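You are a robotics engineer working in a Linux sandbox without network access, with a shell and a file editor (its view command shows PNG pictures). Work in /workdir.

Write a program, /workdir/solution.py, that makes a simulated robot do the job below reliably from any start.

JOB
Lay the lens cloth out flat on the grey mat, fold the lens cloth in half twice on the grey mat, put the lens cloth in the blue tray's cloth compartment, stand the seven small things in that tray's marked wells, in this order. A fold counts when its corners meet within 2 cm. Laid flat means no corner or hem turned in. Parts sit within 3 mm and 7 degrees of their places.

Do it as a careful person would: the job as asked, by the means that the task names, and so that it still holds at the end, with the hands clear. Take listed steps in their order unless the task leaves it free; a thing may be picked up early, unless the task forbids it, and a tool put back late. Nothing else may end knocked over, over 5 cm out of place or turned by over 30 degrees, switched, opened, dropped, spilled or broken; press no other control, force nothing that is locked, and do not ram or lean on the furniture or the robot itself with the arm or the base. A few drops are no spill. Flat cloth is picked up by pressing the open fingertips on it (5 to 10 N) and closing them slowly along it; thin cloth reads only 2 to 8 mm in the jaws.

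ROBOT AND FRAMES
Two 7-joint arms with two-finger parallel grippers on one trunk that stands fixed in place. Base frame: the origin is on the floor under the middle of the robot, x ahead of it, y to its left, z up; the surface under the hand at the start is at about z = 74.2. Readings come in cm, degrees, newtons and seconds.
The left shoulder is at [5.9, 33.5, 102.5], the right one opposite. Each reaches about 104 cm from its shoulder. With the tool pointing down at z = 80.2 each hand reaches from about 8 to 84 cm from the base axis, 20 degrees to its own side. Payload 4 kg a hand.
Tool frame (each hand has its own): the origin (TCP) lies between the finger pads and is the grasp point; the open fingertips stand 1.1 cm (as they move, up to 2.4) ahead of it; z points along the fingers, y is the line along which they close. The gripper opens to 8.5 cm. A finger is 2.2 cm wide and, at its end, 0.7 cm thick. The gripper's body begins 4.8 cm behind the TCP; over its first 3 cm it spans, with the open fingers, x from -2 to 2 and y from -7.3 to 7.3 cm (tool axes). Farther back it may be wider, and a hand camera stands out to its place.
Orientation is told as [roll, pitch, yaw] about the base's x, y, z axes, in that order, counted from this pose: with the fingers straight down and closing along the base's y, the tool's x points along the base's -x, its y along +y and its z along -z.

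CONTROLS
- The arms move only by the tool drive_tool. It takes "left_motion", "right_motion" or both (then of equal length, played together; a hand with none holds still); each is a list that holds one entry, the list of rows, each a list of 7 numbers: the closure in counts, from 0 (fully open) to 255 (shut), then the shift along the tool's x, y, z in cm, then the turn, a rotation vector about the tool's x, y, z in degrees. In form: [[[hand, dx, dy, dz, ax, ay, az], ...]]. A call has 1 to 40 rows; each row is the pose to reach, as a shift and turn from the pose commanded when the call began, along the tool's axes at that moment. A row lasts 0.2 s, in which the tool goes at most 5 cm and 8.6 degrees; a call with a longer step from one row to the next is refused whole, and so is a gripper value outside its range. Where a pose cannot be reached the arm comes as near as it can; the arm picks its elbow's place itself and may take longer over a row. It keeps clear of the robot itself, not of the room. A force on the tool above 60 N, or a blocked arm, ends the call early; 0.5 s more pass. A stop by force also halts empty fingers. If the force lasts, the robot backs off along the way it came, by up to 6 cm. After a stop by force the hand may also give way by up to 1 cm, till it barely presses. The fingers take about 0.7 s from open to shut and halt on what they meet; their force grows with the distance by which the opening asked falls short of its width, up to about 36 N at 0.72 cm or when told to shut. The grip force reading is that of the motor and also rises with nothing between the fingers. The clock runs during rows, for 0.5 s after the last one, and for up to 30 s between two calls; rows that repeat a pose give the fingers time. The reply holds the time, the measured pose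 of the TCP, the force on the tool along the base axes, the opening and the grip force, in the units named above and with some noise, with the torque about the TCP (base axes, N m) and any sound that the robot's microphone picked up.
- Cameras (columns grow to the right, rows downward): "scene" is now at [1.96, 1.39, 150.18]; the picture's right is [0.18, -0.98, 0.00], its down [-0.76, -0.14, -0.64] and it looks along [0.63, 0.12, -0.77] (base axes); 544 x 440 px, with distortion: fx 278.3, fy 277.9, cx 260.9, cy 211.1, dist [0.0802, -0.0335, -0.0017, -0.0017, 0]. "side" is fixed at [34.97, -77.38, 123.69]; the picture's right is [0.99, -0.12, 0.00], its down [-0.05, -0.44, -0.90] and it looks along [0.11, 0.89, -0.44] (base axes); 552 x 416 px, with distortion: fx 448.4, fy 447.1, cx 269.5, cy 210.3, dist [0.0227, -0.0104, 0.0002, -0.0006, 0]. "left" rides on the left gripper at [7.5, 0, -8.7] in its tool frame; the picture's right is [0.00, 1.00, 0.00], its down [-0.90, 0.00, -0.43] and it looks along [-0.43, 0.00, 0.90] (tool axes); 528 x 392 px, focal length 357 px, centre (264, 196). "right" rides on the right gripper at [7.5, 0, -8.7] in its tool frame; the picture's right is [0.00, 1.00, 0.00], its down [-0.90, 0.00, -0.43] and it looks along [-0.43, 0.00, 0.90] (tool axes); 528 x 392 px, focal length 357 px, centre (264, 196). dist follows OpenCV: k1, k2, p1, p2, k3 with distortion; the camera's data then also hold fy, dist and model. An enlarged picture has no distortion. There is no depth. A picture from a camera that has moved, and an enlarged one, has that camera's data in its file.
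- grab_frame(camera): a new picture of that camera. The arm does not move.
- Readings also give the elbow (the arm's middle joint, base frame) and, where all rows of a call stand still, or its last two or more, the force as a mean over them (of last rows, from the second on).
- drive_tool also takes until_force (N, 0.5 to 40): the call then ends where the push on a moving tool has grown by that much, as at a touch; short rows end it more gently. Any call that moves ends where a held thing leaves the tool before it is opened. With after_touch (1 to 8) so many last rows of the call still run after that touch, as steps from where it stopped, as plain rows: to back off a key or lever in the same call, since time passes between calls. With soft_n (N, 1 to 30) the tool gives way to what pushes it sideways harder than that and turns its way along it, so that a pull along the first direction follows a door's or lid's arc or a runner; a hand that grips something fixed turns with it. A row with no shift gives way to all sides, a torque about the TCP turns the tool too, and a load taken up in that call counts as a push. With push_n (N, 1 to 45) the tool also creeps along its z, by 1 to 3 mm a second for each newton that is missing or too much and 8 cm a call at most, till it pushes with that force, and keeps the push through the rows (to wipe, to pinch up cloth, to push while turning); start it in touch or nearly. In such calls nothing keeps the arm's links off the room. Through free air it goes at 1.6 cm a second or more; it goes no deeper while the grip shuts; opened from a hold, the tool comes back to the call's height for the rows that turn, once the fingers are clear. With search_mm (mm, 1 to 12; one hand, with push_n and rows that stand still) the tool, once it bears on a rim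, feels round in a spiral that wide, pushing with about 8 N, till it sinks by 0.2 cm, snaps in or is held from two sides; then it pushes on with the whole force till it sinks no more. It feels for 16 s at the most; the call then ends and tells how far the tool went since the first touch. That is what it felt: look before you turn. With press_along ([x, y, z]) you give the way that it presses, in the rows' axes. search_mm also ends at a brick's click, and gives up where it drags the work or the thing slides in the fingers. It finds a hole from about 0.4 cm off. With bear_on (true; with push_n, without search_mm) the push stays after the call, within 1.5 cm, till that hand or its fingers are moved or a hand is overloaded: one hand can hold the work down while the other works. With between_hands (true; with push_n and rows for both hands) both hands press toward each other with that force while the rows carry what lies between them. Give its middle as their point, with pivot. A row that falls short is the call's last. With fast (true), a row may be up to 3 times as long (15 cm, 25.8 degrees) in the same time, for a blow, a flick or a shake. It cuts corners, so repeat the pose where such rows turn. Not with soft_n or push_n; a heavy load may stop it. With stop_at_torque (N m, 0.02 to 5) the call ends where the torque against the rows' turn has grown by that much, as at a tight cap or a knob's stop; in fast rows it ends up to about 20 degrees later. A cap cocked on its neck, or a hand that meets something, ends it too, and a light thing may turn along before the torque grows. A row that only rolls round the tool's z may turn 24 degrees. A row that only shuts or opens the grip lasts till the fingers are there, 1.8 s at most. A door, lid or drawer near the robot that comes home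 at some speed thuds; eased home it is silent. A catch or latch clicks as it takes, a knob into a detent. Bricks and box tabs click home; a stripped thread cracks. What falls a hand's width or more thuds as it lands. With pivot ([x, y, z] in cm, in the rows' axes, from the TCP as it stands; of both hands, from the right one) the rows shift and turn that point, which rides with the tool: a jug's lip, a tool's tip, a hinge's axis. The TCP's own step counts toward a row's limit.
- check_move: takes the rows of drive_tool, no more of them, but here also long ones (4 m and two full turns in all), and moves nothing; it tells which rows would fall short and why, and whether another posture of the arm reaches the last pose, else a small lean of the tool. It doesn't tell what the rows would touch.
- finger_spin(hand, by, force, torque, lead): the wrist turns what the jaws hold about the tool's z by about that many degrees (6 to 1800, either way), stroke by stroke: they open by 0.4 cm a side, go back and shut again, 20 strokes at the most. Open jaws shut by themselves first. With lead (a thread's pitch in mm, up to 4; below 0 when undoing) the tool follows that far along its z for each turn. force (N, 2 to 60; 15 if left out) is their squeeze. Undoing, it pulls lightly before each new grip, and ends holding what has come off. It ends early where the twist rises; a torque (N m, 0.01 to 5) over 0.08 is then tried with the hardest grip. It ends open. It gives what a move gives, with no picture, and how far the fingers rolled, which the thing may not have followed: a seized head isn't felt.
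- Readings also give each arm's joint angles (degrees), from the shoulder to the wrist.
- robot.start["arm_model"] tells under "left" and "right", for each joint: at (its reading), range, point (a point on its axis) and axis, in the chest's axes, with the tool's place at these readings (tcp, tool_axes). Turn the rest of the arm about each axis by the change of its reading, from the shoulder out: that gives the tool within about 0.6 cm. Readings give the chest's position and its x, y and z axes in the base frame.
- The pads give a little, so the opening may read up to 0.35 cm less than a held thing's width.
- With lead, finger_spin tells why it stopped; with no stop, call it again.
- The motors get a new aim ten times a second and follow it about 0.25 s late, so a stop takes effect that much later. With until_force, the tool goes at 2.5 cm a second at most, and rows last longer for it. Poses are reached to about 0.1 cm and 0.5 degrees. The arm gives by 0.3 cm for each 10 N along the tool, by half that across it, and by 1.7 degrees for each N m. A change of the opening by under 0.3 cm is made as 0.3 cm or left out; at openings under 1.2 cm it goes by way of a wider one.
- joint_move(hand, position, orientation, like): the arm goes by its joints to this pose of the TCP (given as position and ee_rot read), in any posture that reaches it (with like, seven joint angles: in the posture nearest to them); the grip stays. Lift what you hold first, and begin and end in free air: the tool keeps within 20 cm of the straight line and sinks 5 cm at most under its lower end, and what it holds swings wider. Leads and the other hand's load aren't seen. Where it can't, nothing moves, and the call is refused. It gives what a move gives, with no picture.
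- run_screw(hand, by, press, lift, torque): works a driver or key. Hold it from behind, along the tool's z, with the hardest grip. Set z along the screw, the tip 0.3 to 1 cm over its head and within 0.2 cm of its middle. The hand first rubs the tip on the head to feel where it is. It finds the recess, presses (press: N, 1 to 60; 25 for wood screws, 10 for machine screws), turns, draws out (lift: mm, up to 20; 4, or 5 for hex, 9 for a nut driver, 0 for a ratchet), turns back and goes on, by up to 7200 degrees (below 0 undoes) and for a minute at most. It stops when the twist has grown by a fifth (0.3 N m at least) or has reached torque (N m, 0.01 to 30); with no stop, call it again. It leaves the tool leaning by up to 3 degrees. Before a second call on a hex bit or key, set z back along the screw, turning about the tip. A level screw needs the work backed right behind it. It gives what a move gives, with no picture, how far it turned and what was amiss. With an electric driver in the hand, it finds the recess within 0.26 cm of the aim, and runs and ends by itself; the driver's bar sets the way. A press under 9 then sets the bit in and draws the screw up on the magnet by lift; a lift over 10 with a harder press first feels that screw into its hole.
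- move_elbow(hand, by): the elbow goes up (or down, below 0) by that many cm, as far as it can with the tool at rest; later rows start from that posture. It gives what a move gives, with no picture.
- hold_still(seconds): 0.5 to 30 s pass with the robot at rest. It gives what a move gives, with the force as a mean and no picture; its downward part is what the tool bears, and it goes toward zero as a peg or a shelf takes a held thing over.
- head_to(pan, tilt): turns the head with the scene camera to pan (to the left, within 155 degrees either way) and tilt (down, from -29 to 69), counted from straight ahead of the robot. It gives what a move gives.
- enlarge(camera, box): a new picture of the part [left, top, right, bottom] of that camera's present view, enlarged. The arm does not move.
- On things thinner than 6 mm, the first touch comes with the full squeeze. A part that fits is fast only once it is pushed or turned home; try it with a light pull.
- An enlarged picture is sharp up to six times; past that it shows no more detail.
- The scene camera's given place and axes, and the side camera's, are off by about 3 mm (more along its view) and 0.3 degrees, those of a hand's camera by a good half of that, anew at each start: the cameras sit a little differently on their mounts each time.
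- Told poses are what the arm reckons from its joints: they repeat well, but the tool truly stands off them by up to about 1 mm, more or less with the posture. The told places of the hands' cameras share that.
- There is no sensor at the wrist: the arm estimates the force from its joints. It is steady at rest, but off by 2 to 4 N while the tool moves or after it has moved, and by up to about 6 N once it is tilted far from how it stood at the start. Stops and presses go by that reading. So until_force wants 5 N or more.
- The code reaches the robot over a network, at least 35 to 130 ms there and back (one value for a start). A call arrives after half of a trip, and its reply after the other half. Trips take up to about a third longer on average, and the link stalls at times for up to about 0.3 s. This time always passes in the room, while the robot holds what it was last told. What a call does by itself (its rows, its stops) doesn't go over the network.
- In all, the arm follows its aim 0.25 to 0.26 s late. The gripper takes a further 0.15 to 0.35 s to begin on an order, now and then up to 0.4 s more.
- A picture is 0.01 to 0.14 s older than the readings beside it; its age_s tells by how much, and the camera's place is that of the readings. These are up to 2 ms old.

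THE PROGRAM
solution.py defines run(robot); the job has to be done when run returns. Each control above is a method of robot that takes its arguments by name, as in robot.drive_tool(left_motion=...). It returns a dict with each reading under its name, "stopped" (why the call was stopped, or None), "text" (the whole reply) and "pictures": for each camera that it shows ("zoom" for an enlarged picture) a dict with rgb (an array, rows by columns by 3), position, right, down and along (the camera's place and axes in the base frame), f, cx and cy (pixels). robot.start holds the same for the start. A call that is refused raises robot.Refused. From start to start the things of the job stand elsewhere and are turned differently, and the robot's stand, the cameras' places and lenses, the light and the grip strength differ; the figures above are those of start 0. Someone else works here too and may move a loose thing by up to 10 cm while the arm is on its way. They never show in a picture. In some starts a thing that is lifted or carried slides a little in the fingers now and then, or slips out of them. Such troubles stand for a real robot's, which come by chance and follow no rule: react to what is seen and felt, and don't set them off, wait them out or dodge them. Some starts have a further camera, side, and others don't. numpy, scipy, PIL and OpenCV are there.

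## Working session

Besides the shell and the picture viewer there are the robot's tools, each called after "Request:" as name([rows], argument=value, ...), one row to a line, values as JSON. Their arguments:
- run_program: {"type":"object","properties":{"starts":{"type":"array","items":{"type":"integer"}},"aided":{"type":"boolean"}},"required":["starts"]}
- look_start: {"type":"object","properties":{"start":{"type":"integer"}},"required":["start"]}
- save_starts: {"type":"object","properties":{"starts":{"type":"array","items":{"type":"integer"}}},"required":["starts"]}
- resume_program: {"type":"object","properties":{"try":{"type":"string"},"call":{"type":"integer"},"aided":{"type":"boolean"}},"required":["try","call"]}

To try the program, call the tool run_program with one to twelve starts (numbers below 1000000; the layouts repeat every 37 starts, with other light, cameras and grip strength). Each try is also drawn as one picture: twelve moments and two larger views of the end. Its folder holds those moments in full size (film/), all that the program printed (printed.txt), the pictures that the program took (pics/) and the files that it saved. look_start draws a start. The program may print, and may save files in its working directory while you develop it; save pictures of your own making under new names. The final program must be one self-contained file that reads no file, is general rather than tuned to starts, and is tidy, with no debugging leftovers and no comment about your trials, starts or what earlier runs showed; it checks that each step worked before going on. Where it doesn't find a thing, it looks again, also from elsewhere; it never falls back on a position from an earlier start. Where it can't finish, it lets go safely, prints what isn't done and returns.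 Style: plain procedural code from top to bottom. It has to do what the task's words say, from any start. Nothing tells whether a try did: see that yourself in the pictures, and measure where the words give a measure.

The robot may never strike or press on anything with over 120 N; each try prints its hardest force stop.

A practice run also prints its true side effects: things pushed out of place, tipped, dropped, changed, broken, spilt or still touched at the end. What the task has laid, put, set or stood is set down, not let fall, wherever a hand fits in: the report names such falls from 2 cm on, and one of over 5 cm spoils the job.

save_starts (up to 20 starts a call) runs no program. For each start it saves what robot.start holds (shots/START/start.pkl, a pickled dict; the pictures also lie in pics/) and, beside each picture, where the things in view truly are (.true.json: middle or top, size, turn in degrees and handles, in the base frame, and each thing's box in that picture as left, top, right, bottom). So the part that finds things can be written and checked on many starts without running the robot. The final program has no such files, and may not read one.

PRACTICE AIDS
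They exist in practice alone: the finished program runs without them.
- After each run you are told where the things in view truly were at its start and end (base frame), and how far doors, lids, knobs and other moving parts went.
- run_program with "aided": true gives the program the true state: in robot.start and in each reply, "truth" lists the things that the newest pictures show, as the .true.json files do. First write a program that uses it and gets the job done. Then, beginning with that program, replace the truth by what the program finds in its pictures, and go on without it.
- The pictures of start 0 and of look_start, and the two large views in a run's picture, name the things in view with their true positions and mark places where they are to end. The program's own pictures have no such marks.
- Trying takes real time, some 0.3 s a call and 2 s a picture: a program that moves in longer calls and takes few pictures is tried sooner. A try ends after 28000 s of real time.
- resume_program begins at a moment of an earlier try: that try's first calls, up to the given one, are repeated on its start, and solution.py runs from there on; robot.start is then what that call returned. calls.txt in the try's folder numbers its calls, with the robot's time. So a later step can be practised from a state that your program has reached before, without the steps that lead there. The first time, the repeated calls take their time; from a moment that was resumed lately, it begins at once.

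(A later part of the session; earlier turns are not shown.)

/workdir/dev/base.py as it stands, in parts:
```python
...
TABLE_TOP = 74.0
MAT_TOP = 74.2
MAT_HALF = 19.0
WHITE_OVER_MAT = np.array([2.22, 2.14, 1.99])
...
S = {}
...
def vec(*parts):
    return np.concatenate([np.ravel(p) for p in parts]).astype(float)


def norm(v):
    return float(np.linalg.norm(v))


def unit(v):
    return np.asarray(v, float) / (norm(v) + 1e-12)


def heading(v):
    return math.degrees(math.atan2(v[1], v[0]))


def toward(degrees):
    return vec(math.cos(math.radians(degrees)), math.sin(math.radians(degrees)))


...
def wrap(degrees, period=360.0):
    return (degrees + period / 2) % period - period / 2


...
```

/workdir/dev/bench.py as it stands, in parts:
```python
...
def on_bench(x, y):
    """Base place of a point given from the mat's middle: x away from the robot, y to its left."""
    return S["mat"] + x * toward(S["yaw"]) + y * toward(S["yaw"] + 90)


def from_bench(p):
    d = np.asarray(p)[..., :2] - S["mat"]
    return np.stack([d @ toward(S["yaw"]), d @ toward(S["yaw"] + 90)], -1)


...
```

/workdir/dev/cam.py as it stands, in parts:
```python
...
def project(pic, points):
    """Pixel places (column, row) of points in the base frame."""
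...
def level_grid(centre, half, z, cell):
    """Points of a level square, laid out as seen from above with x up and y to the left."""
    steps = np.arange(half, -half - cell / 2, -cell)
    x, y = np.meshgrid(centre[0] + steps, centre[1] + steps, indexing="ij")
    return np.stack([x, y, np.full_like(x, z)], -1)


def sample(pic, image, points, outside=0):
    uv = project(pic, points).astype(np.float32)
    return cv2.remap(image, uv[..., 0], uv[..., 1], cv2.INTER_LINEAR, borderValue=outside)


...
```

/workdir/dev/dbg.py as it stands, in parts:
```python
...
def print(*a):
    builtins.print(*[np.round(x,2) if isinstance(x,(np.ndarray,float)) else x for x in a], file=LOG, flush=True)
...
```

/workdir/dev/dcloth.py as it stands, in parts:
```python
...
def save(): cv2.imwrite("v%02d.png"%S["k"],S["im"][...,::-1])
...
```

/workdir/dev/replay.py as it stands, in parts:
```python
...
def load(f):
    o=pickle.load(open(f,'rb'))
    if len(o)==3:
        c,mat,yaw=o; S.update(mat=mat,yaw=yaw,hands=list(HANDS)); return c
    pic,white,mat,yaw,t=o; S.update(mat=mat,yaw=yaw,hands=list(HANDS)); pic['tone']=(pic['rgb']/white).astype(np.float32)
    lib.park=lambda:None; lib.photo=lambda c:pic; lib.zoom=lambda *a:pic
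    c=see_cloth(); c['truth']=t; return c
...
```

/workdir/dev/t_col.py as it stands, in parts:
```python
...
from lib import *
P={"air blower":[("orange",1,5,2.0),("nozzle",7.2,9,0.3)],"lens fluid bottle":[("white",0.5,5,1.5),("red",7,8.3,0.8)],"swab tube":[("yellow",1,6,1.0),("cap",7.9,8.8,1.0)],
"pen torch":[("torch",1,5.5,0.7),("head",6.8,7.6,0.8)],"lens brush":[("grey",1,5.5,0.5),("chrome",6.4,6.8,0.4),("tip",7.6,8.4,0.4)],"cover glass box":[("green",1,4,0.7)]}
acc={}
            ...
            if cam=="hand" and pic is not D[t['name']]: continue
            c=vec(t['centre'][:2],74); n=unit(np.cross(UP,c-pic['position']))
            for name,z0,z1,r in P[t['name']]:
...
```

View /tmp/a.png

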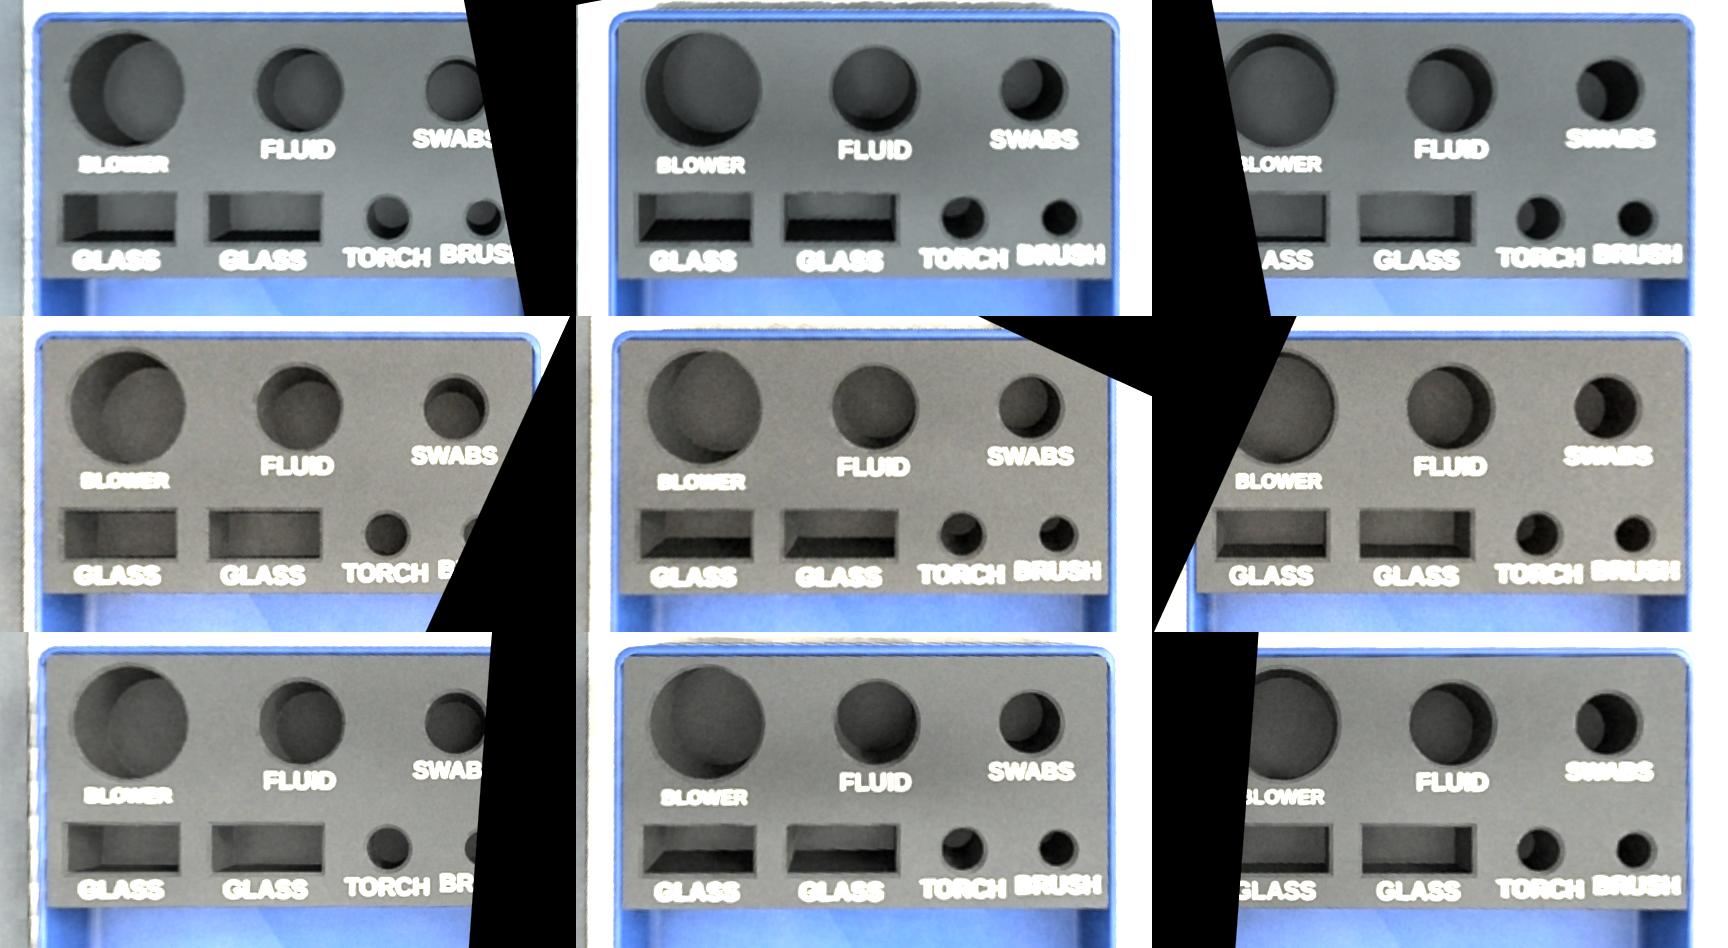

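```bash
cd /workdir; cat > dev/see.py <<'E'


# ---------------------------------------------------------------- the small things and the tray: seeing them

BLOCK_TOP = 77.4
TRAY_FLOOR = 74.4
TRAY_HALF = np.array([15.4, 10.4])
COMPARTMENT = (-5.2, 0.0)
BOX = "cover glass box"
# Per thing: its wells (tray x, y, radius), the TCP's height over its foot when held, its width there,
# and its parts from the top down, each a colour and rings of (height, radius).
THINGS = {
    BOX: dict(wells=((7.2, 7.0, 0), (7.2, 1.0, 0)), grip=5.7, across=1.8, parts=(("green", ((0, 1), (5, 1))),)),
    "air blower": dict(wells=((12.5, 6.7, 2.32),), grip=5.8, across=4.5, parts=(
        ("black", ((6.7, 0.58), (10.4, 0.2))),
        ("orange", ((0, 1.9), (0.4, 2.25), (3.6, 2.25), (5, 2.0), (6.1, 1.3), (6.7, 0.6))))),
    "lens fluid bottle": dict(wells=((12.5, -0.35, 1.72),), grip=5.9, across=3.3, parts=(
        ("red", ((6.8, 0.95), (8.1, 0.95), (9.2, 0.4))), ("white", ((0, 1.65), (5.6, 1.65), (6.6, 0.8))))),
    "swab tube": dict(wells=((12.55, -6.85, 1.27),), grip=5.9, across=2.4, parts=(
        ("white", ((7.5, 1.3), (9, 1.3))), ("yellow", ((0, 1.2), (7.5, 1.2))))),
    "lens brush": dict(wells=((7.25, -8.0, 0.72),), grip=6.2, across=1.3, parts=(
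        ("brown", ((7, 0.5), (7.8, 0.68), (8.8, 0.35))), ("grey", ((0, 0.64), (7, 0.64))))),
    "pen torch": dict(wells=((7.25, -4.0, 0.87),), grip=7.6, across=1.95, parts=(
        ("black", ((6.6, 0.97), (8.2, 0.97))), ("black", ((0, 0.8), (6.6, 0.8))))),
}
# Per colour: its tone, and how far its hue and its brightness may stray.
COLOURS = {"green": ((0.38, 0.7, 0.5), 0.17, 0.6), "orange": ((0.76, 0.33, 0.2), 0.17, 0.6),
           "red": ((0.8, 0.26, 0.24), 0.17, 0.6), "yellow": ((0.76, 0.62, 0.23), 0.22, 0.6),
           "white": ((0.95, 0.95, 0.95), 0.13, 0.35), "grey": ((0.5, 0.51, 0.53), 0.11, 0.3),
           "brown": ((0.29, 0.26, 0.24), 0.11, 0.3), "black": ((0.17, 0.17, 0.17), 0.13, 0.5),
           "blue": ((0.25, 0.4, 0.75), 0.28, 0.8)}


def in_tray(x, y):
    return S["tray"][:2] + x * toward(S["tray"][2]) + y * toward(S["tray"][2] + 90)


def from_tray(p):
    d = np.asarray(p)[..., :2] - S["tray"][:2]
    return np.stack([d @ toward(S["tray"][2]), d @ toward(S["tray"][2] + 90)], -1)


def ground(p):
    return np.where(abs(from_bench(p)).max(-1) < MAT_HALF, MAT_TOP, TABLE_TOP)


def shade(tone):
    """Two measures of hue and one of brightness."""
    r, g, b = np.moveaxis(np.log(np.asarray(tone, np.float32) + 0.05), -1, 0)
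    return np.stack([r - g, b - g, np.maximum(r, g)], -1)


def shaded(pic):
    """The picture with "shade", evened out for the camera's exposure by the table and the mat."""
    grid = level_grid(on_bench(8, 8), 60, TABLE_TOP, 1.0)
    seen = sample(pic, pic["tone"][..., 1], grid, np.nan) * np.where(ground(grid) > TABLE_TOP, WHITE_OVER_MAT[1], 1)
    seen = seen[np.isfinite(seen) & (from_bench(grid)[..., 0] > -21)]
    return {**pic, "shade": shade(cv2.GaussianBlur(pic["tone"], (0, 0), 0.6) / (np.percentile(seen, 60) if len(seen) else 1))}


def shades_at(pic, points):
    return sample(pic, pic["shade"], points, (np.nan,) * 3)


def likeness(shades, colour):
    tone, hue, light = COLOURS[colour]
    return np.nan_to_num(np.exp(-0.5 * (((shades - shade(tone)) / np.float32([hue, hue, light])) ** 2).sum(-1)))


def edge_strength(pic, points, outs, gap):
    step = np.linalg.norm(shades_at(pic, points - gap * outs) - shades_at(pic, points + gap * outs), axis=-1)
    return np.nan_to_num(step / (step + 0.25))


def turned(yaw):
    return Rot.from_euler("z", yaw, degrees=True).as_matrix()


def part_corners(kind, rings):
    ring = [(x, y) for x in (-2.2, 2.2) for y in (-0.9, 0.9)] if kind == BOX else [toward(a) for a in range(0, 360, 15)]
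    return np.array([(r * x, r * y, z) for z, r in rings for x, y in ring])


def all_corners(kind):
    return np.vstack([part_corners(kind, rings) for _, rings in THINGS[kind]["parts"]])


def resting(kind, xy, R):
    """A thing turned by R that rests on the bench with its middle over xy."""
    corners = all_corners(kind)
    foot = vec(xy - R[:2, 2] * corners[:, 2].max() / 2, ground(xy) - (corners @ R[2]).min())
    return dict(kind=kind, xy=vec(xy), R=R, foot=foot, stands=R[2, 2] > 0.9)


def outline_of(thing, pic):
    """Per part: its colour, points along its outline as the camera sees it, and the ways out of it there."""
    nearer, parts = [], []
    for colour, rings in THINGS[thing["kind"]]["parts"]:
        corners = thing["foot"] + part_corners(thing["kind"], rings) @ thing["R"].T
        uv = project(pic, corners).astype(np.float32)
        hull = cv2.convexHull(uv, returnPoints=False)[:, 0]
        loop = corners[np.r_[hull, hull[0]]]
        steps = np.cross(np.diff(loop, axis=0), unit(corners.mean(0) - pic["position"]))
        lengths = np.linalg.norm(steps, axis=1) + 1e-9
        at = np.interp(np.arange(0.2, lengths.sum(), 0.4), vec(0, np.cumsum(lengths)), range(len(loop)))
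        k = at.astype(int)
        points, outs = loop[k] + (at - k)[:, None] * (loop[k + 1] - loop[k]), steps[k] / lengths[k, None]
        outs *= np.sign(((points - corners.mean(0)) * outs).sum(1, keepdims=True))
        shown = [all(cv2.pointPolygonTest(h, q.tolist(), False) < 0 for h in nearer) for q in project(pic, points)]
        nearer.append(uv[hull])
        if any(shown):
            parts.append((colour, points[shown], outs[shown]))
    return parts


def match(thing, pic, shifts, gap):
    """How well the picture shows the thing when moved by each shift: from 0 to 1."""
    scores = []
    for colour, points, outs in outline_of(thing, pic):
        points = points + shifts[:, None]
        fit = likeness(shades_at(pic, points - max(gap, 0.22) * outs), colour) * edge_strength(pic, points, outs, gap)
        scores.append(fit.mean(1))
    return np.prod(np.array(scores) + 0.02, axis=0) ** (1 / len(scores))


def best_place(kind, views, xy, turns, half, cell):
    """The resting place near xy, with one of the turns, that fits the views best."""
    shifts, found = level_grid((0, 0), half, 0, cell).reshape(-1, 3), []
    for R in turns:
        scores = np.mean([match(resting(kind, xy, R), pic, shifts, max(0.8 * cell, 0.08)) for pic in views], axis=0)
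        weights = np.maximum(scores - 0.95 * scores.max(), 0) * (np.linalg.norm(shifts - shifts[scores.argmax()], axis=1) < 3 * cell)
        found.append((scores.max(), xy + weights @ shifts[:, :2] / weights.sum(), R))
    score, xy, R = max(found, key=lambda f: f[0])
    return dict(resting(kind, xy, R), score=score)


def refined(thing, views):
    for half, cell, spins in ((0.6, 0.15, range(-8, 9, 2)), (0.25, 0.05, np.arange(-2, 2.1, 0.5))):
        spins = [0] if thing["stands"] and thing["kind"] != BOX else spins
        thing = best_place(thing["kind"], views, thing["xy"], [turned(a) @ thing["R"] for a in spins], half, cell)
    return thing


def stances(kind, standing):
    """The turns in which a thing may stand, or lie."""
    tips = ["z"] * standing or ["x", "y"][:1 + (kind == BOX)]
    yaws = range(0, 180, 12) if kind == BOX else [0] if standing else range(0, 360, 10)
    return [turned(yaw) @ Rot.from_euler(tip, 90, degrees=True).as_matrix() for tip in tips for yaw in yaws]


def likely_spots(kind, pic, middle, half):
    """Places on the bench over which the picture shows the thing's main colour against the bench's own."""
    colour = next(c for c, _ in THINGS[kind]["parts"][::-1] if c != "white")
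    grid = level_grid(middle, half, 0, 0.4)
    grid[..., 2] = ground(grid) + 1.5
    shades = shades_at(pic, grid)
    light = np.nan_to_num(shades[..., 2])
    odd = np.minimum(abs(light - ndimage.median_filter(light, 11)) / 0.25 + np.nan_to_num(np.ptp(shades[..., :2], axis=-1)), 1)
    weight = cv2.GaussianBlur(likeness(shades, colour) * odd * (from_bench(grid)[..., 0] > -22), (0, 0), 1.5)
    spots = []
    while len(spots) < 8 and weight.max() > 0.12:
        spots.append(grid[np.unravel_index(weight.argmax(), weight.shape)][:2])
        weight[np.linalg.norm(grid[..., :2] - spots[-1], axis=-1) < 3.5] = 0
    return spots
E
cat > dev/lib.py <<'E'
import os
for _f in ("base","cam","bench","see","things","cloth","fold","main"):
    _p=f"/workdir/dev/{_f}.py"
    if os.path.exists(_p): exec(compile(open(_p).read(),_p,"exec"))
E
cat > dev/t_see.py <<'E'
import sys,pickle,time; sys.path.insert(0,'/workdir/dev')
from lib import *
np.set_printoptions(precision=2,suppress=True,linewidth=200)
def tone(pic):
    rgb=pic['rgb'].astype(np.float32); g=level_grid(on_bench(0,38),18,74,0.5); v=sample(pic,rgb,g,(np.nan,)*3).reshape(-1,3); v=v[np.isfinite(v[:,0])]
    m=v.min(1); white=np.median(v[m>np.percentile(m,40)],axis=0); return shaded({**pic,'tone':rgb/white})
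for s in (0,5,6,13,16,20,22,28):
    D=pickle.load(open(f'/workdir/runs/025_start{s}/D.pkl','rb')); S.update(mat=D['mat'],yaw=D['yaw'])
    T=list(D['truth'].values()) if isinstance(D['truth'],dict) else D['truth']
    pic=tone(D['zthings']); print("start",s)
    for kind in THINGS:
        t0=time.time(); tr=[t for t in T if t['name']==kind]
        found=[best_place(kind,[pic],on_bench(x,y),stances(kind,True),4.2,0.3) for x in range(-18,15,8) for y in range(22,60,8)] if kind!=BOX else []
        if kind==BOX: found=[best_place(kind,[pic],vec(t['centre'][:2]),stances(kind,True),3,0.3) for t in tr]
        found.sort(key=lambda f:-f['score']); f=found[0]
        err=lambda f:min(norm(f['xy']-t['centre'][:2]) for t in tr)
        wrong=[g['score'] for g in found if err(g)>3]
        r=refined(f,[pic])
        out=f"  {kind[:10]:10s} {f['score']:.2f} err {err(f):.2f} ref {r['score']:.2f} {err(r):.2f} wrong {max(wrong,default=0):.2f} t {time.time()-t0:.1f}"
        if kind in D:
            hp=tone(D[kind]); t=tr[0] if kind!=BOX else min(tr,key=lambda t:norm(project(hp,t['centre'])-[264,150]))
            h=best_place(kind,[hp],vec(t['centre'][:2])+0.7,stances(kind,True),2.4,0.3); r=refined(h,[hp])
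            out+=f" | hand {h['score']:.2f} {r['score']:.2f} err {r['xy']-t['centre'][:2]}"
            if kind==BOX: out+=f" yaw {wrap(heading(r['R'][:,0])-t['yaw'],180):.1f}"
        print(out)
E
python3 dev/t_see.py
```

```text
start 0
  cover glas 0.42 err 0.30 ref 0.36 0.19 wrong 0.00 t 0.2 | hand 0.39 0.32 err [0.13 0.13] yaw -1.0
  air blower 0.56 err 0.25 ref 0.46 0.30 wrong 0.11 t 0.4 | hand 0.54 0.52 err [0.02 0.01]
  lens fluid 0.32 err 0.13 ref 0.26 0.20 wrong 0.09 t 0.4 | hand 0.23 0.19 err [0.05 0.06]
  swab tube  0.36 err 0.42 ref 0.28 0.29 wrong 0.14 t 0.4 | hand 0.27 0.18 err [0.07 0.1 ]
  lens brush 0.60 err 0.32 ref 0.50 0.27 wrong 0.25 t 0.3 | hand 0.44 0.38 err [0.09 0.09]
  pen torch  0.53 err 0.26 ref 0.49 0.25 wrong 0.16 t 0.3 | hand 0.26 0.21 err [-0.    0.06]
start 5
  cover glas 0.39 err 0.30 ref 0.30 0.21 wrong 0.00 t 0.2 | hand 0.32 0.29 err [-0.68  0.02] yaw 0.5
  air blower 0.61 err 0.25 ref 0.50 0.24 wrong 0.11 t 0.5 | hand 0.43 0.44 err [-0.1  -0.12]
  lens fluid 0.42 err 0.35 ref 0.41 0.28 wrong 0.09 t 0.5 | hand 0.34 0.33 err [-0.11 -0.09]
  swab tube  0.52 err 0.28 ref 0.40 0.28 wrong 0.24 t 0.5 | hand 0.33 0.26 err [-0.05 -0.13]
  lens brush 0.50 err 0.31 ref 0.41 0.12 wrong 0.19 t 0.4 | hand 0.44 0.39 err [-0.08 -0.05]
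  pen torch  0.47 err 0.17 ref 0.42 0.20 wrong 0.14 t 0.5 | hand 0.28 0.23 err [-1.22 -0.21]
start 6
  cover glas 0.38 err 0.30 ref 0.34 0.17 wrong 0.00 t 0.3 | hand 0.38 0.35 err [0.15 0.12] yaw -0.0
  air blower 0.57 err 0.25 ref 0.56 0.34 wrong 0.11 t 0.6 | hand 0.51 0.46 err [0.06 0.18]
  lens fluid 0.31 err 0.25 ref 0.28 0.24 wrong 0.09 t 0.6 | hand 0.29 0.24 err [0.12 0.19]
  swab tube  0.41 err 0.33 ref 0.29 0.26 wrong 0.09 t 0.6 | hand 0.27 0.18 err [0.06 0.2 ]
  lens brush 0.62 err 0.18 ref 0.50 0.25 wrong 0.23 t 0.3 | hand 0.46 0.39 err [0.06 0.24]
  pen torch  0.47 err 0.51 ref 0.40 0.34 wrong 0.16 t 0.4 | hand 0.26 0.21 err [-1.66  0.84]
start 13
  cover glas 0.35 err 0.00 ref 0.30 0.03 wrong 0.00 t 0.3 | hand 0.49 0.43 err [0.03 0.02] yaw 0.5
  air blower 0.60 err 0.31 ref 0.47 0.25 wrong 0.11 t 0.5 | hand 0.46 0.45 err [-0.03  0.08]
  lens fluid 0.33 err 0.14 ref 0.31 0.18 wrong 0.08 t 0.4 | hand 0.31 0.30 err [-0.04  0.13]
  swab tube  0.36 err 0.24 ref 0.27 0.14 wrong 0.08 t 0.7 | hand 0.26 0.22 err [-0.03  0.14]
  lens brush 0.56 err 0.13 ref 0.45 0.13 wrong 0.23 t 0.5 | hand 0.38 0.29 err [-0.11  0.21]
  pen torch  0.42 err 0.31 ref 0.38 0.24 wrong 0.17 t 0.4 | hand 0.25 0.21 err [-1.25  1.  ]
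start 16
  cover glas 0.31 err 0.42 ref 0.27 0.35 wrong 0.00 t 0.3 | hand 0.35 0.34 err [-0.13  0.04] yaw 0.5
  air blower 0.55 err 0.24 ref 0.57 0.30 wrong 0.11 t 0.5 | hand 0.61 0.58 err [-0.24 -0.11]
  lens fluid 0.34 err 0.50 ref 0.33 0.38 wrong 0.09 t 0.4 | hand 0.24 0.21 err [-0.13 -0.01]
  swab tube  0.33 err 0.24 ref 0.26 0.18 wrong 0.09 t 0.4 | hand 0.34 0.27 err [-0.27  0.02]
  lens brush 0.54 err 0.08 ref 0.45 0.19 wrong 0.25 t 0.4 | hand 0.54 0.45 err [-0.21  0.04]
  pen torch  0.51 err 0.13 ref 0.47 0.13 wrong 0.15 t 0.3 | hand 0.24 0.20 err [-0.21  0.06]
start 20
  cover glas 0.37 err 0.00 ref 0.31 0.04 wrong 0.00 t 0.5 | hand 0.33 0.29 err [0.2  0.03] yaw -0.5
  air blower 0.65 err 0.44 ref 0.59 0.25 wrong 0.12 t 0.5 | hand 0.54 0.51 err [0.11 0.02]
  lens fluid 0.32 err 0.07 ref 0.29 0.10 wrong 0.09 t 0.4 | hand 0.35 0.31 err [0.05 0.04]
  swab tube  0.43 err 0.26 ref 0.33 0.18 wrong 0.15 t 0.4 | hand 0.32 0.21 err [0.11 0.05]
  lens brush 0.59 err 0.38 ref 0.50 0.22 wrong 0.22 t 0.3 | hand 0.39 0.35 err [0.08 0.12]
  pen torch  0.46 err 0.38 ref 0.38 0.15 wrong 0.15 t 0.3 | hand 0.27 0.25 err [-0.01  0.15]
start 22
  cover glas 0.34 err 0.30 ref 0.32 0.20 wrong 0.00 t 0.2 | hand 0.48 0.35 err [-0.63  0.23] yaw 0.0
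  air blower 0.62 err 0.23 ref 0.56 0.13 wrong 0.12 t 0.5 | hand 0.52 0.48 err [-0.05 -0.12]
  lens fluid 0.40 err 0.15 ref 0.36 0.13 wrong 0.09 t 0.6 | hand 0.35 0.34 err [-0.04 -0.05]
  swab tube  0.28 err 0.30 ref 0.24 0.14 wrong 0.09 t 0.6 | hand 0.36 0.29 err [-0.07 -0.12]
  lens brush 0.59 err 0.12 ref 0.48 0.14 wrong 0.21 t 0.6 | hand 0.38 0.34 err [-0.03 -0.1 ]
  pen torch  0.45 err 0.44 ref 0.41 0.24 wrong 0.22 t 0.8 | hand 0.32 0.27 err [-0.01 -0.14]
start 28
  cover glas 0.38 err 0.00 ref 0.39 0.08 wrong 0.00 t 0.4 | hand 0.36 0.32 err [-0.85 -0.54] yaw -1.0
  air blower 0.58 err 0.19 ref 0.54 0.10 wrong 0.11 t 0.5 | hand 0.59 0.51 err [-0.1  -0.19]
  lens fluid 0.38 err 0.09 ref 0.34 0.14 wrong 0.09 t 0.4 | hand 0.29 0.25 err [ 0.05 -0.14]
  swab tube  0.46 err 0.14 ref 0.38 0.13 wrong 0.08 t 0.4 | hand 0.23 0.20 err [-0.05 -0.18]
  lens brush 0.59 err 0.07 ref 0.52 0.16 wrong 0.19 t 0.3 | hand 0.46 0.43 err [-0.03 -0.14]
  pen torch  0.43 err 0.31 ref 0.38 0.13 wrong 0.15 t 0.3 | hand 0.29 0.24 err [-2.2   0.18]
```

```bash
cd /workdir; cat > dev/t_see2.py <<'E'
exec(open('/workdir/dev/t_see.py').read().split("for s in")[0])
ims=[]
for s,kind in ((28,BOX),(22,BOX),(5,BOX),(13,"pen torch"),(28,"pen torch"),(6,"swab tube"),(16,"lens fluid bottle"),(0,"lens brush")):
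    D=pickle.load(open(f'/workdir/runs/025_start{s}/D.pkl','rb')); S.update(mat=D['mat'],yaw=D['yaw'])
    T=list(D['truth'].values()) if isinstance(D['truth'],dict) else D['truth']
    hp=tone(D[kind]); tr=[t for t in T if t['name']==kind]; t=min(tr,key=lambda t:norm(project(hp,t['centre'])-[264,150]))
    th=resting(kind,vec(t['centre'][:2]),turned(t['yaw'])); c=project(hp,t['centre']).astype(int); x0,y0=max(c[0]-70,0),max(c[1]-70,0)
    im=cv2.resize(hp['rgb'][y0:y0+140,x0:x0+140],None,fx=3,fy=3,interpolation=cv2.INTER_CUBIC)
    for col,pts,outs in outline_of(th,hp):
        sh=shades_at(hp,(pts-0.22*outs)[None])[0]; L=likeness(sh,col); print(s,kind,col,np.median(sh,0),shade(COLOURS[col][0]),L.mean().round(2))
        for q,l in zip(project(hp,pts),L): cv2.circle(im,tuple(((q-[x0,y0]+0.5)*3).astype(int).tolist()),2,(255,int(255*l),0),-1)
    ims.append(cv2.resize(im,(420,420)))
cv2.imwrite('/tmp/a.png',np.vstack([np.hstack(ims[:4]),np.hstack(ims[4:])])[...,::-1])
E
python3 dev/t_see2.py
```

```text
28 cover glass box green [-0.17 -0.12 -0.44] [-0.56 -0.31 -0.29] 0.4
22 cover glass box green [-0.53 -0.31 -0.31] [-0.56 -0.31 -0.29] 0.67
5 cover glass box green [-0.16 -0.14 -0.27] [-0.56 -0.31 -0.29] 0.39
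13 pen torch black [-0.01  0.02 -0.88] [ 0.    0.   -1.51] 0.42
13 pen torch black [ 0.01 -0.01 -0.52] [ 0.    0.   -1.51] 0.14
28 pen torch black [-0.01  0.03 -1.15] [ 0.    0.   -1.51] 0.52
28 pen torch black [-0.   -0.01 -0.61] [ 0.    0.   -1.51] 0.2
6 swab tube white [-0.    0.01  0.12] [0. 0. 0.] 0.94
6 swab tube yellow [ 0.11 -0.27 -0.18] [ 0.19 -0.87 -0.21] 0.06
16 lens fluid bottle red [ 0.62 -0.04 -0.35] [ 1.01 -0.07 -0.16] 0.26
16 lens fluid bottle white [ 0.01 -0.02 -0.25] [0. 0. 0.] 0.71
0 lens brush brown [ 0.04 -0.02 -0.95] [ 0.09 -0.07 -1.08] 0.62
0 lens brush grey [-0.02  0.01 -0.36] [-0.02  0.04 -0.58] 0.61
```

View /tmp/a.png

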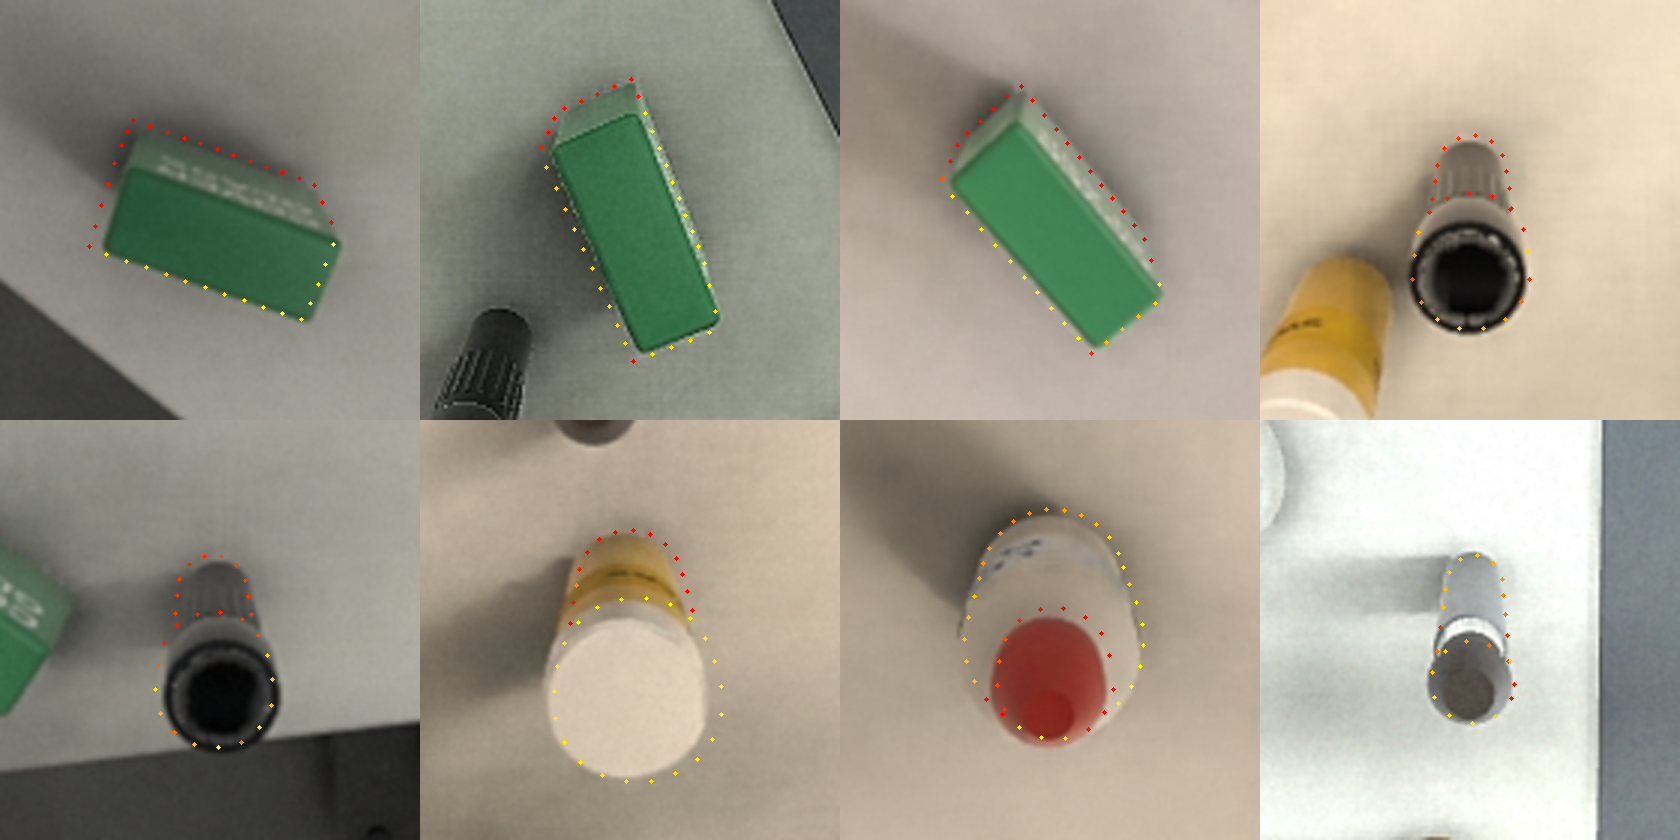

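```bash
cd /workdir; cat > dev/t_well2.py <<'E'
exec(open('/workdir/dev/t_see.py').read().split("def tone")[0])
views=[]
for s in (0,5,6,13,16,20,22,28):
    D=pickle.load(open(f'/workdir/runs/025_start{s}/D.pkl','rb'))
    T=list(D['truth'].values()) if isinstance(D['truth'],dict) else D['truth']
    t=[t for t in T if t['name']=='lens care tray'][0]
    for pic in D['wells']: views.append((s,vec(t['centre'][:2],t['yaw']+90),pic))
g=level_grid((9.5,0),11.5,0,0.02)[270:-270]
def rect(tr,pic,z,off=(0,0)):
    S['tray']=tr; p=tr[:2]+(g[...,:1]+off[0])*toward(tr[2])+(g[...,1:2]+off[1])*toward(tr[2]+90)
    return sample(pic,np.log(pic['rgb'].astype(np.float32)+5),np.dstack([p,np.full(p.shape[:2],z)]),(np.nan,)*3)
def norm_(a): return a-np.nanmedian(a[100:500,100:1000],axis=(0,1))
for z in (77.3,77.4,77.5,77.6):
    R=[norm_(rect(tr,p,z)) for s,tr,p in views]; M=np.nanmean(R,0); offs=[]
    for it in range(2):
        offs=[]
        for r in R:
            a=np.nan_to_num(r[...,1],nan=0); m=np.isfinite(r[...,1]); b=np.nan_to_num(M[...,1])
            best=min(((np.mean(((np.roll(b,(i,j),(0,1))-a)[m][::7])**2),i,j) for i in range(-14,15,2) for j in range(-14,15,2)))
            offs.append(best)
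        offs=np.array(offs); o=offs[:,1:]-offs[:,1:].mean(0)
        M=np.nanmean([norm_(rect(tr,p,z,-0.02*k)) for (s,tr,p),k in zip(views,o)],0)
    oo=o.reshape(8,3,2)*0.02
    print(z,"resid",offs[:,0].mean(),"within-start sd",(oo-oo.mean(1,keepdims=True)).std((0,1)),"between",oo.mean(1).std(0))
    if z==77.4: np.save('/tmp/M.npy',M); print(oo.reshape(8,6))
M=np.load('/tmp/M.npy'); cv2.imwrite('/tmp/a.png',np.clip(np.exp(np.nan_to_num(M))*120,0,255).astype(np.uint8)[...,::-1])
E
python3 dev/t_well2.py 2>&1 | grep -v Warn
```

```text
77.3 resid 0.05761339981108904 within-start sd [0.03 0.04] between [0.05 0.04]
77.4 resid 0.05759601419170698 within-start sd [0.02 0.03] between [0.05 0.03]
[[-0.04 -0.04  0.    0.   -0.04  0.04]
 [ 0.    0.04  0.    0.04  0.    0.08]
 [-0.08  0.04 -0.12 -0.04 -0.04 -0.08]
 [-0.04 -0.04  0.   -0.04  0.    0.  ]
 [ 0.   -0.04  0.   -0.08  0.    0.  ]
 [-0.08  0.   -0.04  0.    0.    0.04]
 [ 0.04  0.    0.08  0.    0.08  0.04]
 [ 0.08 -0.04  0.12  0.    0.08  0.04]]
77.5 resid 0.05784676650849482 within-start sd [0.02 0.03] between [0.05 0.04]
77.6 resid 0.058275253900016345 within-start sd [0.03 0.04] between [0.05 0.04]
```

View /tmp/a.png

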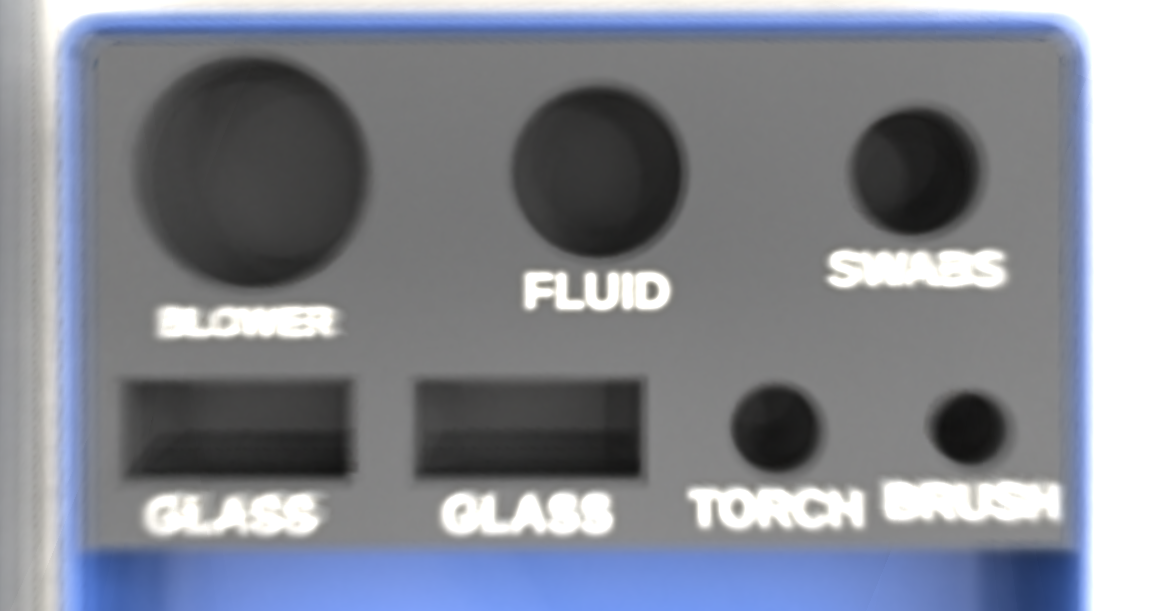

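```bash
cd /workdir; python3 - <<'E'
import numpy as np,cv2
from scipy import ndimage,optimize
M=np.nan_to_num(np.load('/tmp/M.npy')); G=cv2.GaussianBlur(M[...,1],(0,0),1)
def at(x,y,I=G): return ndimage.map_coordinates(I,[(15.6-x)/0.02,(11.5-y)/0.02],order=1)
a=np.linspace(0,6.283,120)
for n,x,y,r in (("blower",12.2,6.5,2.32),("fluid",12.2,-0.45,1.72),("swab",12.2,-6.8,1.27),("torch",7.05,-4,.87),("brush",7.05,-7.9,.72)):
    def f(v): return -np.mean(np.tanh(4*(at(v[0]+(v[2]+.05)*np.cos(a),v[1]+(v[2]+.05)*np.sin(a))-at(v[0]+(v[2]-.05)*np.cos(a),v[1]+(v[2]-.05)*np.sin(a)))))
    v=optimize.minimize(f,[x,y,r],method='Nelder-Mead',options=dict(initial_simplex=np.array([x,y,r])+np.vstack([np.zeros(3),0.05*np.eye(3)]))).x
    rr=np.arange(-.2,.31,.05); print(n,v.round(3),np.round([at(v[0]+(v[2]+d)*np.cos(a),v[1]+(v[2]+d)*np.sin(a)).mean() for d in rr],2))
def edge(axis,lo,hi,others,I=G):
    t=np.arange(lo,hi,0.01); p=np.mean([at(t,o+0*t,I) if axis==0 else at(o+0*t,t,I) for o in others],0); g=abs(np.gradient(p)); k=g>0.5*g.max(); return round(float((t*g)[k].sum()/g[k].sum()),3)
for yc in (6.8,0.9):
    print("glass",edge(0,5.8,6.4,np.linspace(yc-1.5,yc+1.5,9)),edge(0,7.7,8.3,np.linspace(yc-1.5,yc+1.5,9)),edge(1,yc-2.6,yc-2,np.linspace(6.5,7.7,9)),edge(1,yc+2,yc+2.6,np.linspace(6.5,7.7,9)))
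B=M[...,2]-M[...,0]
print("block",edge(0,4.3,5,np.linspace(-8,8,30),B),edge(0,14.7,15.15,np.linspace(-8,3,30),B),edge(1,-10.1,-9.5,np.linspace(8,14,30),B),edge(1,9.5,10.1,np.linspace(8,11,30),B))
print("outer",edge(0,15.15,15.55,np.linspace(-8,3,30),B),edge(1,-10.7,-10.1,np.linspace(8,14,30),B),edge(1,10.1,10.7,np.linspace(8,11,30),B))
E
cat dev/truths.py; python3 - <<'E'
import json,glob,numpy as np
out=[]
for s in range(37):
    T={}
    for f in glob.glob(f'/workdir/shots/{s}/**/*.true.json',recursive=True):
        d=json.load(open(f)); d=d if isinstance(d,list) else d.get('things',d)
        for t in d: T[(t['name'],tuple(np.round(t.get('centre',t.get('top')))))]=t
    m=[t for t in T.values() if t['name']=='grey mat']; tr=[t for t in T.values() if t['name']=='lens care tray']
    th=[t['centre'][:2] for t in T.values() if 'foot_top_z' in t and t['size'][0]<5]
    th=np.array(th); d=np.linalg.norm(th[:,None]-th,axis=-1)+99*np.eye(len(th))
    print(s,m[0]['top'][:2] if m else None,tr[0]['centre'][:2] if tr else None,tr[0]['yaw'] if tr else None,len(th),'L max',np.linalg.norm(th-[6,33],axis=1).max().round(),'min',np.linalg.norm(th-[6,33],axis=1).min().round(),'R',np.sort(np.linalg.norm(th-[6,-33],axis=1)).round()[[0,-1]],'gap',d.min().round(1))
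E
```

```text
blower [12.179  6.51   2.292] [-0.77 -0.75 -0.7  -0.58 -0.43 -0.29 -0.18 -0.09 -0.03 -0.    0.01]
fluid [12.169 -0.42   1.682] [-1.02 -1.03 -0.99 -0.85 -0.61 -0.36 -0.21 -0.12 -0.05 -0.    0.02]
swab [12.199 -6.808  1.232] [-1.26 -1.21 -1.11 -0.93 -0.66 -0.41 -0.23 -0.12 -0.04  0.02  0.05]
torch [ 7.022 -3.99   0.835] [-1.33 -1.32 -1.22 -0.99 -0.67 -0.37 -0.17 -0.05  0.02  0.07  0.1 ]
brush [ 7.017 -7.897  0.66 ] [-1.66 -1.61 -1.51 -1.28 -0.93 -0.57 -0.3  -0.14 -0.04  0.03  0.08]
glass 6.093 7.988 4.523 9.026
glass 6.093 7.995 -1.279 3.174
block 4.631 14.927 -9.885 9.843
outer 15.309 -10.311 10.316
import json,pickle,glob,numpy as np
def things(s):
    T={}
    for f in glob.glob(f'/workdir/shots/{s}/pics/*.true.json'):
        for t in json.load(open(f))['things']:
            T[(t['name'],tuple(t.get('centre',t.get('top',[]))))]=t
    return list(T.values())
def one(s,name): return [t for t in things(s) if t['name']==name][0]
def start(s): return pickle.load(open(f'/workdir/shots/{s}/start.pkl','rb'))
0 [51.5, 9.5] [50.0, -22.5] -90.0 7 L max 44.0 min 30.0 R [73. 93.] gap 6.2
1 [51.5, -0.5] [50.0, -32.5] -90.0 7 L max 52.0 min 29.0 R [64. 94.] gap 4.3
2 [51.5, 4.5] None None 7 L max 45.0 min 28.0 R [67. 97.] gap 5.1
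3 [51.5, -5.5] None None 7 L max 45.0 min 31.0 R [60. 79.] gap 4.8
4 [46.5, -5.5] [45.0, -37.5] -90.0 7 L max 41.0 min 27.0 R [56. 80.] gap 4.3
5 [46.7, -61.5] None None 7 L max 94.0 min 79.0 R [45. 73.] gap 6.1
6 [61.5, -15.5] [60.0, -47.5] -90.0 7 L max 57.0 min 43.0 R [57. 82.] gap 4.3
7 [56.5, -10.5] [55.0, -42.5] -90.0 7 L max 51.0 min 36.0 R [57. 89.] gap 4.4
8 [51.5, 9.5] [50.0, -22.5] -90.0 7 L max 45.0 min 29.0 R [ 73. 103.] gap 6.6
9 [61.5, -15.5] None None 7 L max 60.0 min 43.0 R [60. 90.] gap 6.1
10 [56.5, -5.5] [55.0, -37.5] -90.0 7 L max 50.0 min 34.0 R [62. 86.] gap 5.5
11 [46.5, -10.5] [45.0, -42.5] -90.0 7 L max 44.0 min 27.0 R [52. 75.] gap 5.5
12 [51.5, -5.5] [50.0, -37.5] -90.0 7 L max 50.0 min 30.0 R [62. 91.] gap 6.5
13 [51.5, -25.5] [50.0, -57.5] -90.0 7 L max 56.0 min 32.0 R [42. 66.] gap 4.3
14 [46.5, -10.5] [45.0, -42.5] -90.0 7 L max 43.0 min 24.0 R [53. 79.] gap 5.1
15 [51.5, 4.5] [50.0, -27.5] -90.0 7 L max 53.0 min 33.0 R [ 74. 102.] gap 6.1
16 [41.5, 4.5] [40.0, -27.5] -90.0 7 L max 46.0 min 19.0 R [63. 94.] gap 4.2
17 [41.5, 4.5] [40.0, -27.5] -90.0 7 L max 31.0 min 20.0 R [61. 90.] gap 4.5
18 [41.5, -10.5] [40.0, -42.5] -90.0 7 L max 34.0 min 21.0 R [51. 79.] gap 6.1
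19 [41.5, 4.5] [40.0, -27.5] -90.0 7 L max 36.0 min 20.0 R [66. 89.] gap 5.6
20 [56.5, -5.5] [55.0, -37.5] -90.0 7 L max 51.0 min 35.0 R [61. 92.] gap 5.4
21 [46.5, 9.5] [45.0, -22.5] -90.0 7 L max 42.0 min 25.0 R [71. 99.] gap 3.6
22 [41.5, -10.5] [40.0, -42.5] -90.0 7 L max 39.0 min 25.0 R [48. 70.] gap 5.0
23 [46.5, 4.5] [45.0, -27.5] -90.0 7 L max 38.0 min 22.0 R [65. 84.] gap 5.0
24 [56.5, -5.5] [55.0, -37.5] -90.0 7 L max 48.0 min 34.0 R [60. 84.] gap 5.6
25 [56.5, -10.5] None None 7 L max 49.0 min 33.0 R [57. 86.] gap 6.2
26 [41.5, -5.5] None None 7 L max 48.0 min 23.0 R [55. 90.] gap 5.8
27 [51.5, -5.5] [50.0, -37.5] -90.0 7 L max 52.0 min 32.0 R [61. 93.] gap 4.6
28 [46.5, 4.5] None None 7 L max 41.0 min 23.0 R [67. 95.] gap 5.5
29 [51.5, -5.5] None None 7 L max 47.0 min 31.0 R [57. 91.] gap 4.4
30 [41.5, -0.5] [40.0, -32.5] -90.0 7 L max 40.0 min 20.0 R [59. 89.] gap 4.8
31 [41.5, -5.5] [40.0, -37.5] -90.0 7 L max 34.0 min 21.0 R [57. 75.] gap 5.5
32 [51.5, -0.5] [50.0, -32.5] -90.0 7 L max 44.0 min 28.0 R [65. 89.] gap 5.9
33 [46.5, -5.5] [45.0, -37.5] -90.0 7 L max 41.0 min 26.0 R [57. 84.] gap 7.4
34 [51.5, -0.5] [50.0, -32.5] -90.0 7 L max 53.0 min 30.0 R [64. 99.] gap 4.6
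35 [41.5, -10.5] [40.0, -42.5] -90.0 7 L max 37.0 min 25.0 R [51. 78.] gap 4.1
36 [56.5, -10.5] None None 7 L max 50.0 min 35.0 R [62. 90.] gap 5.7
```

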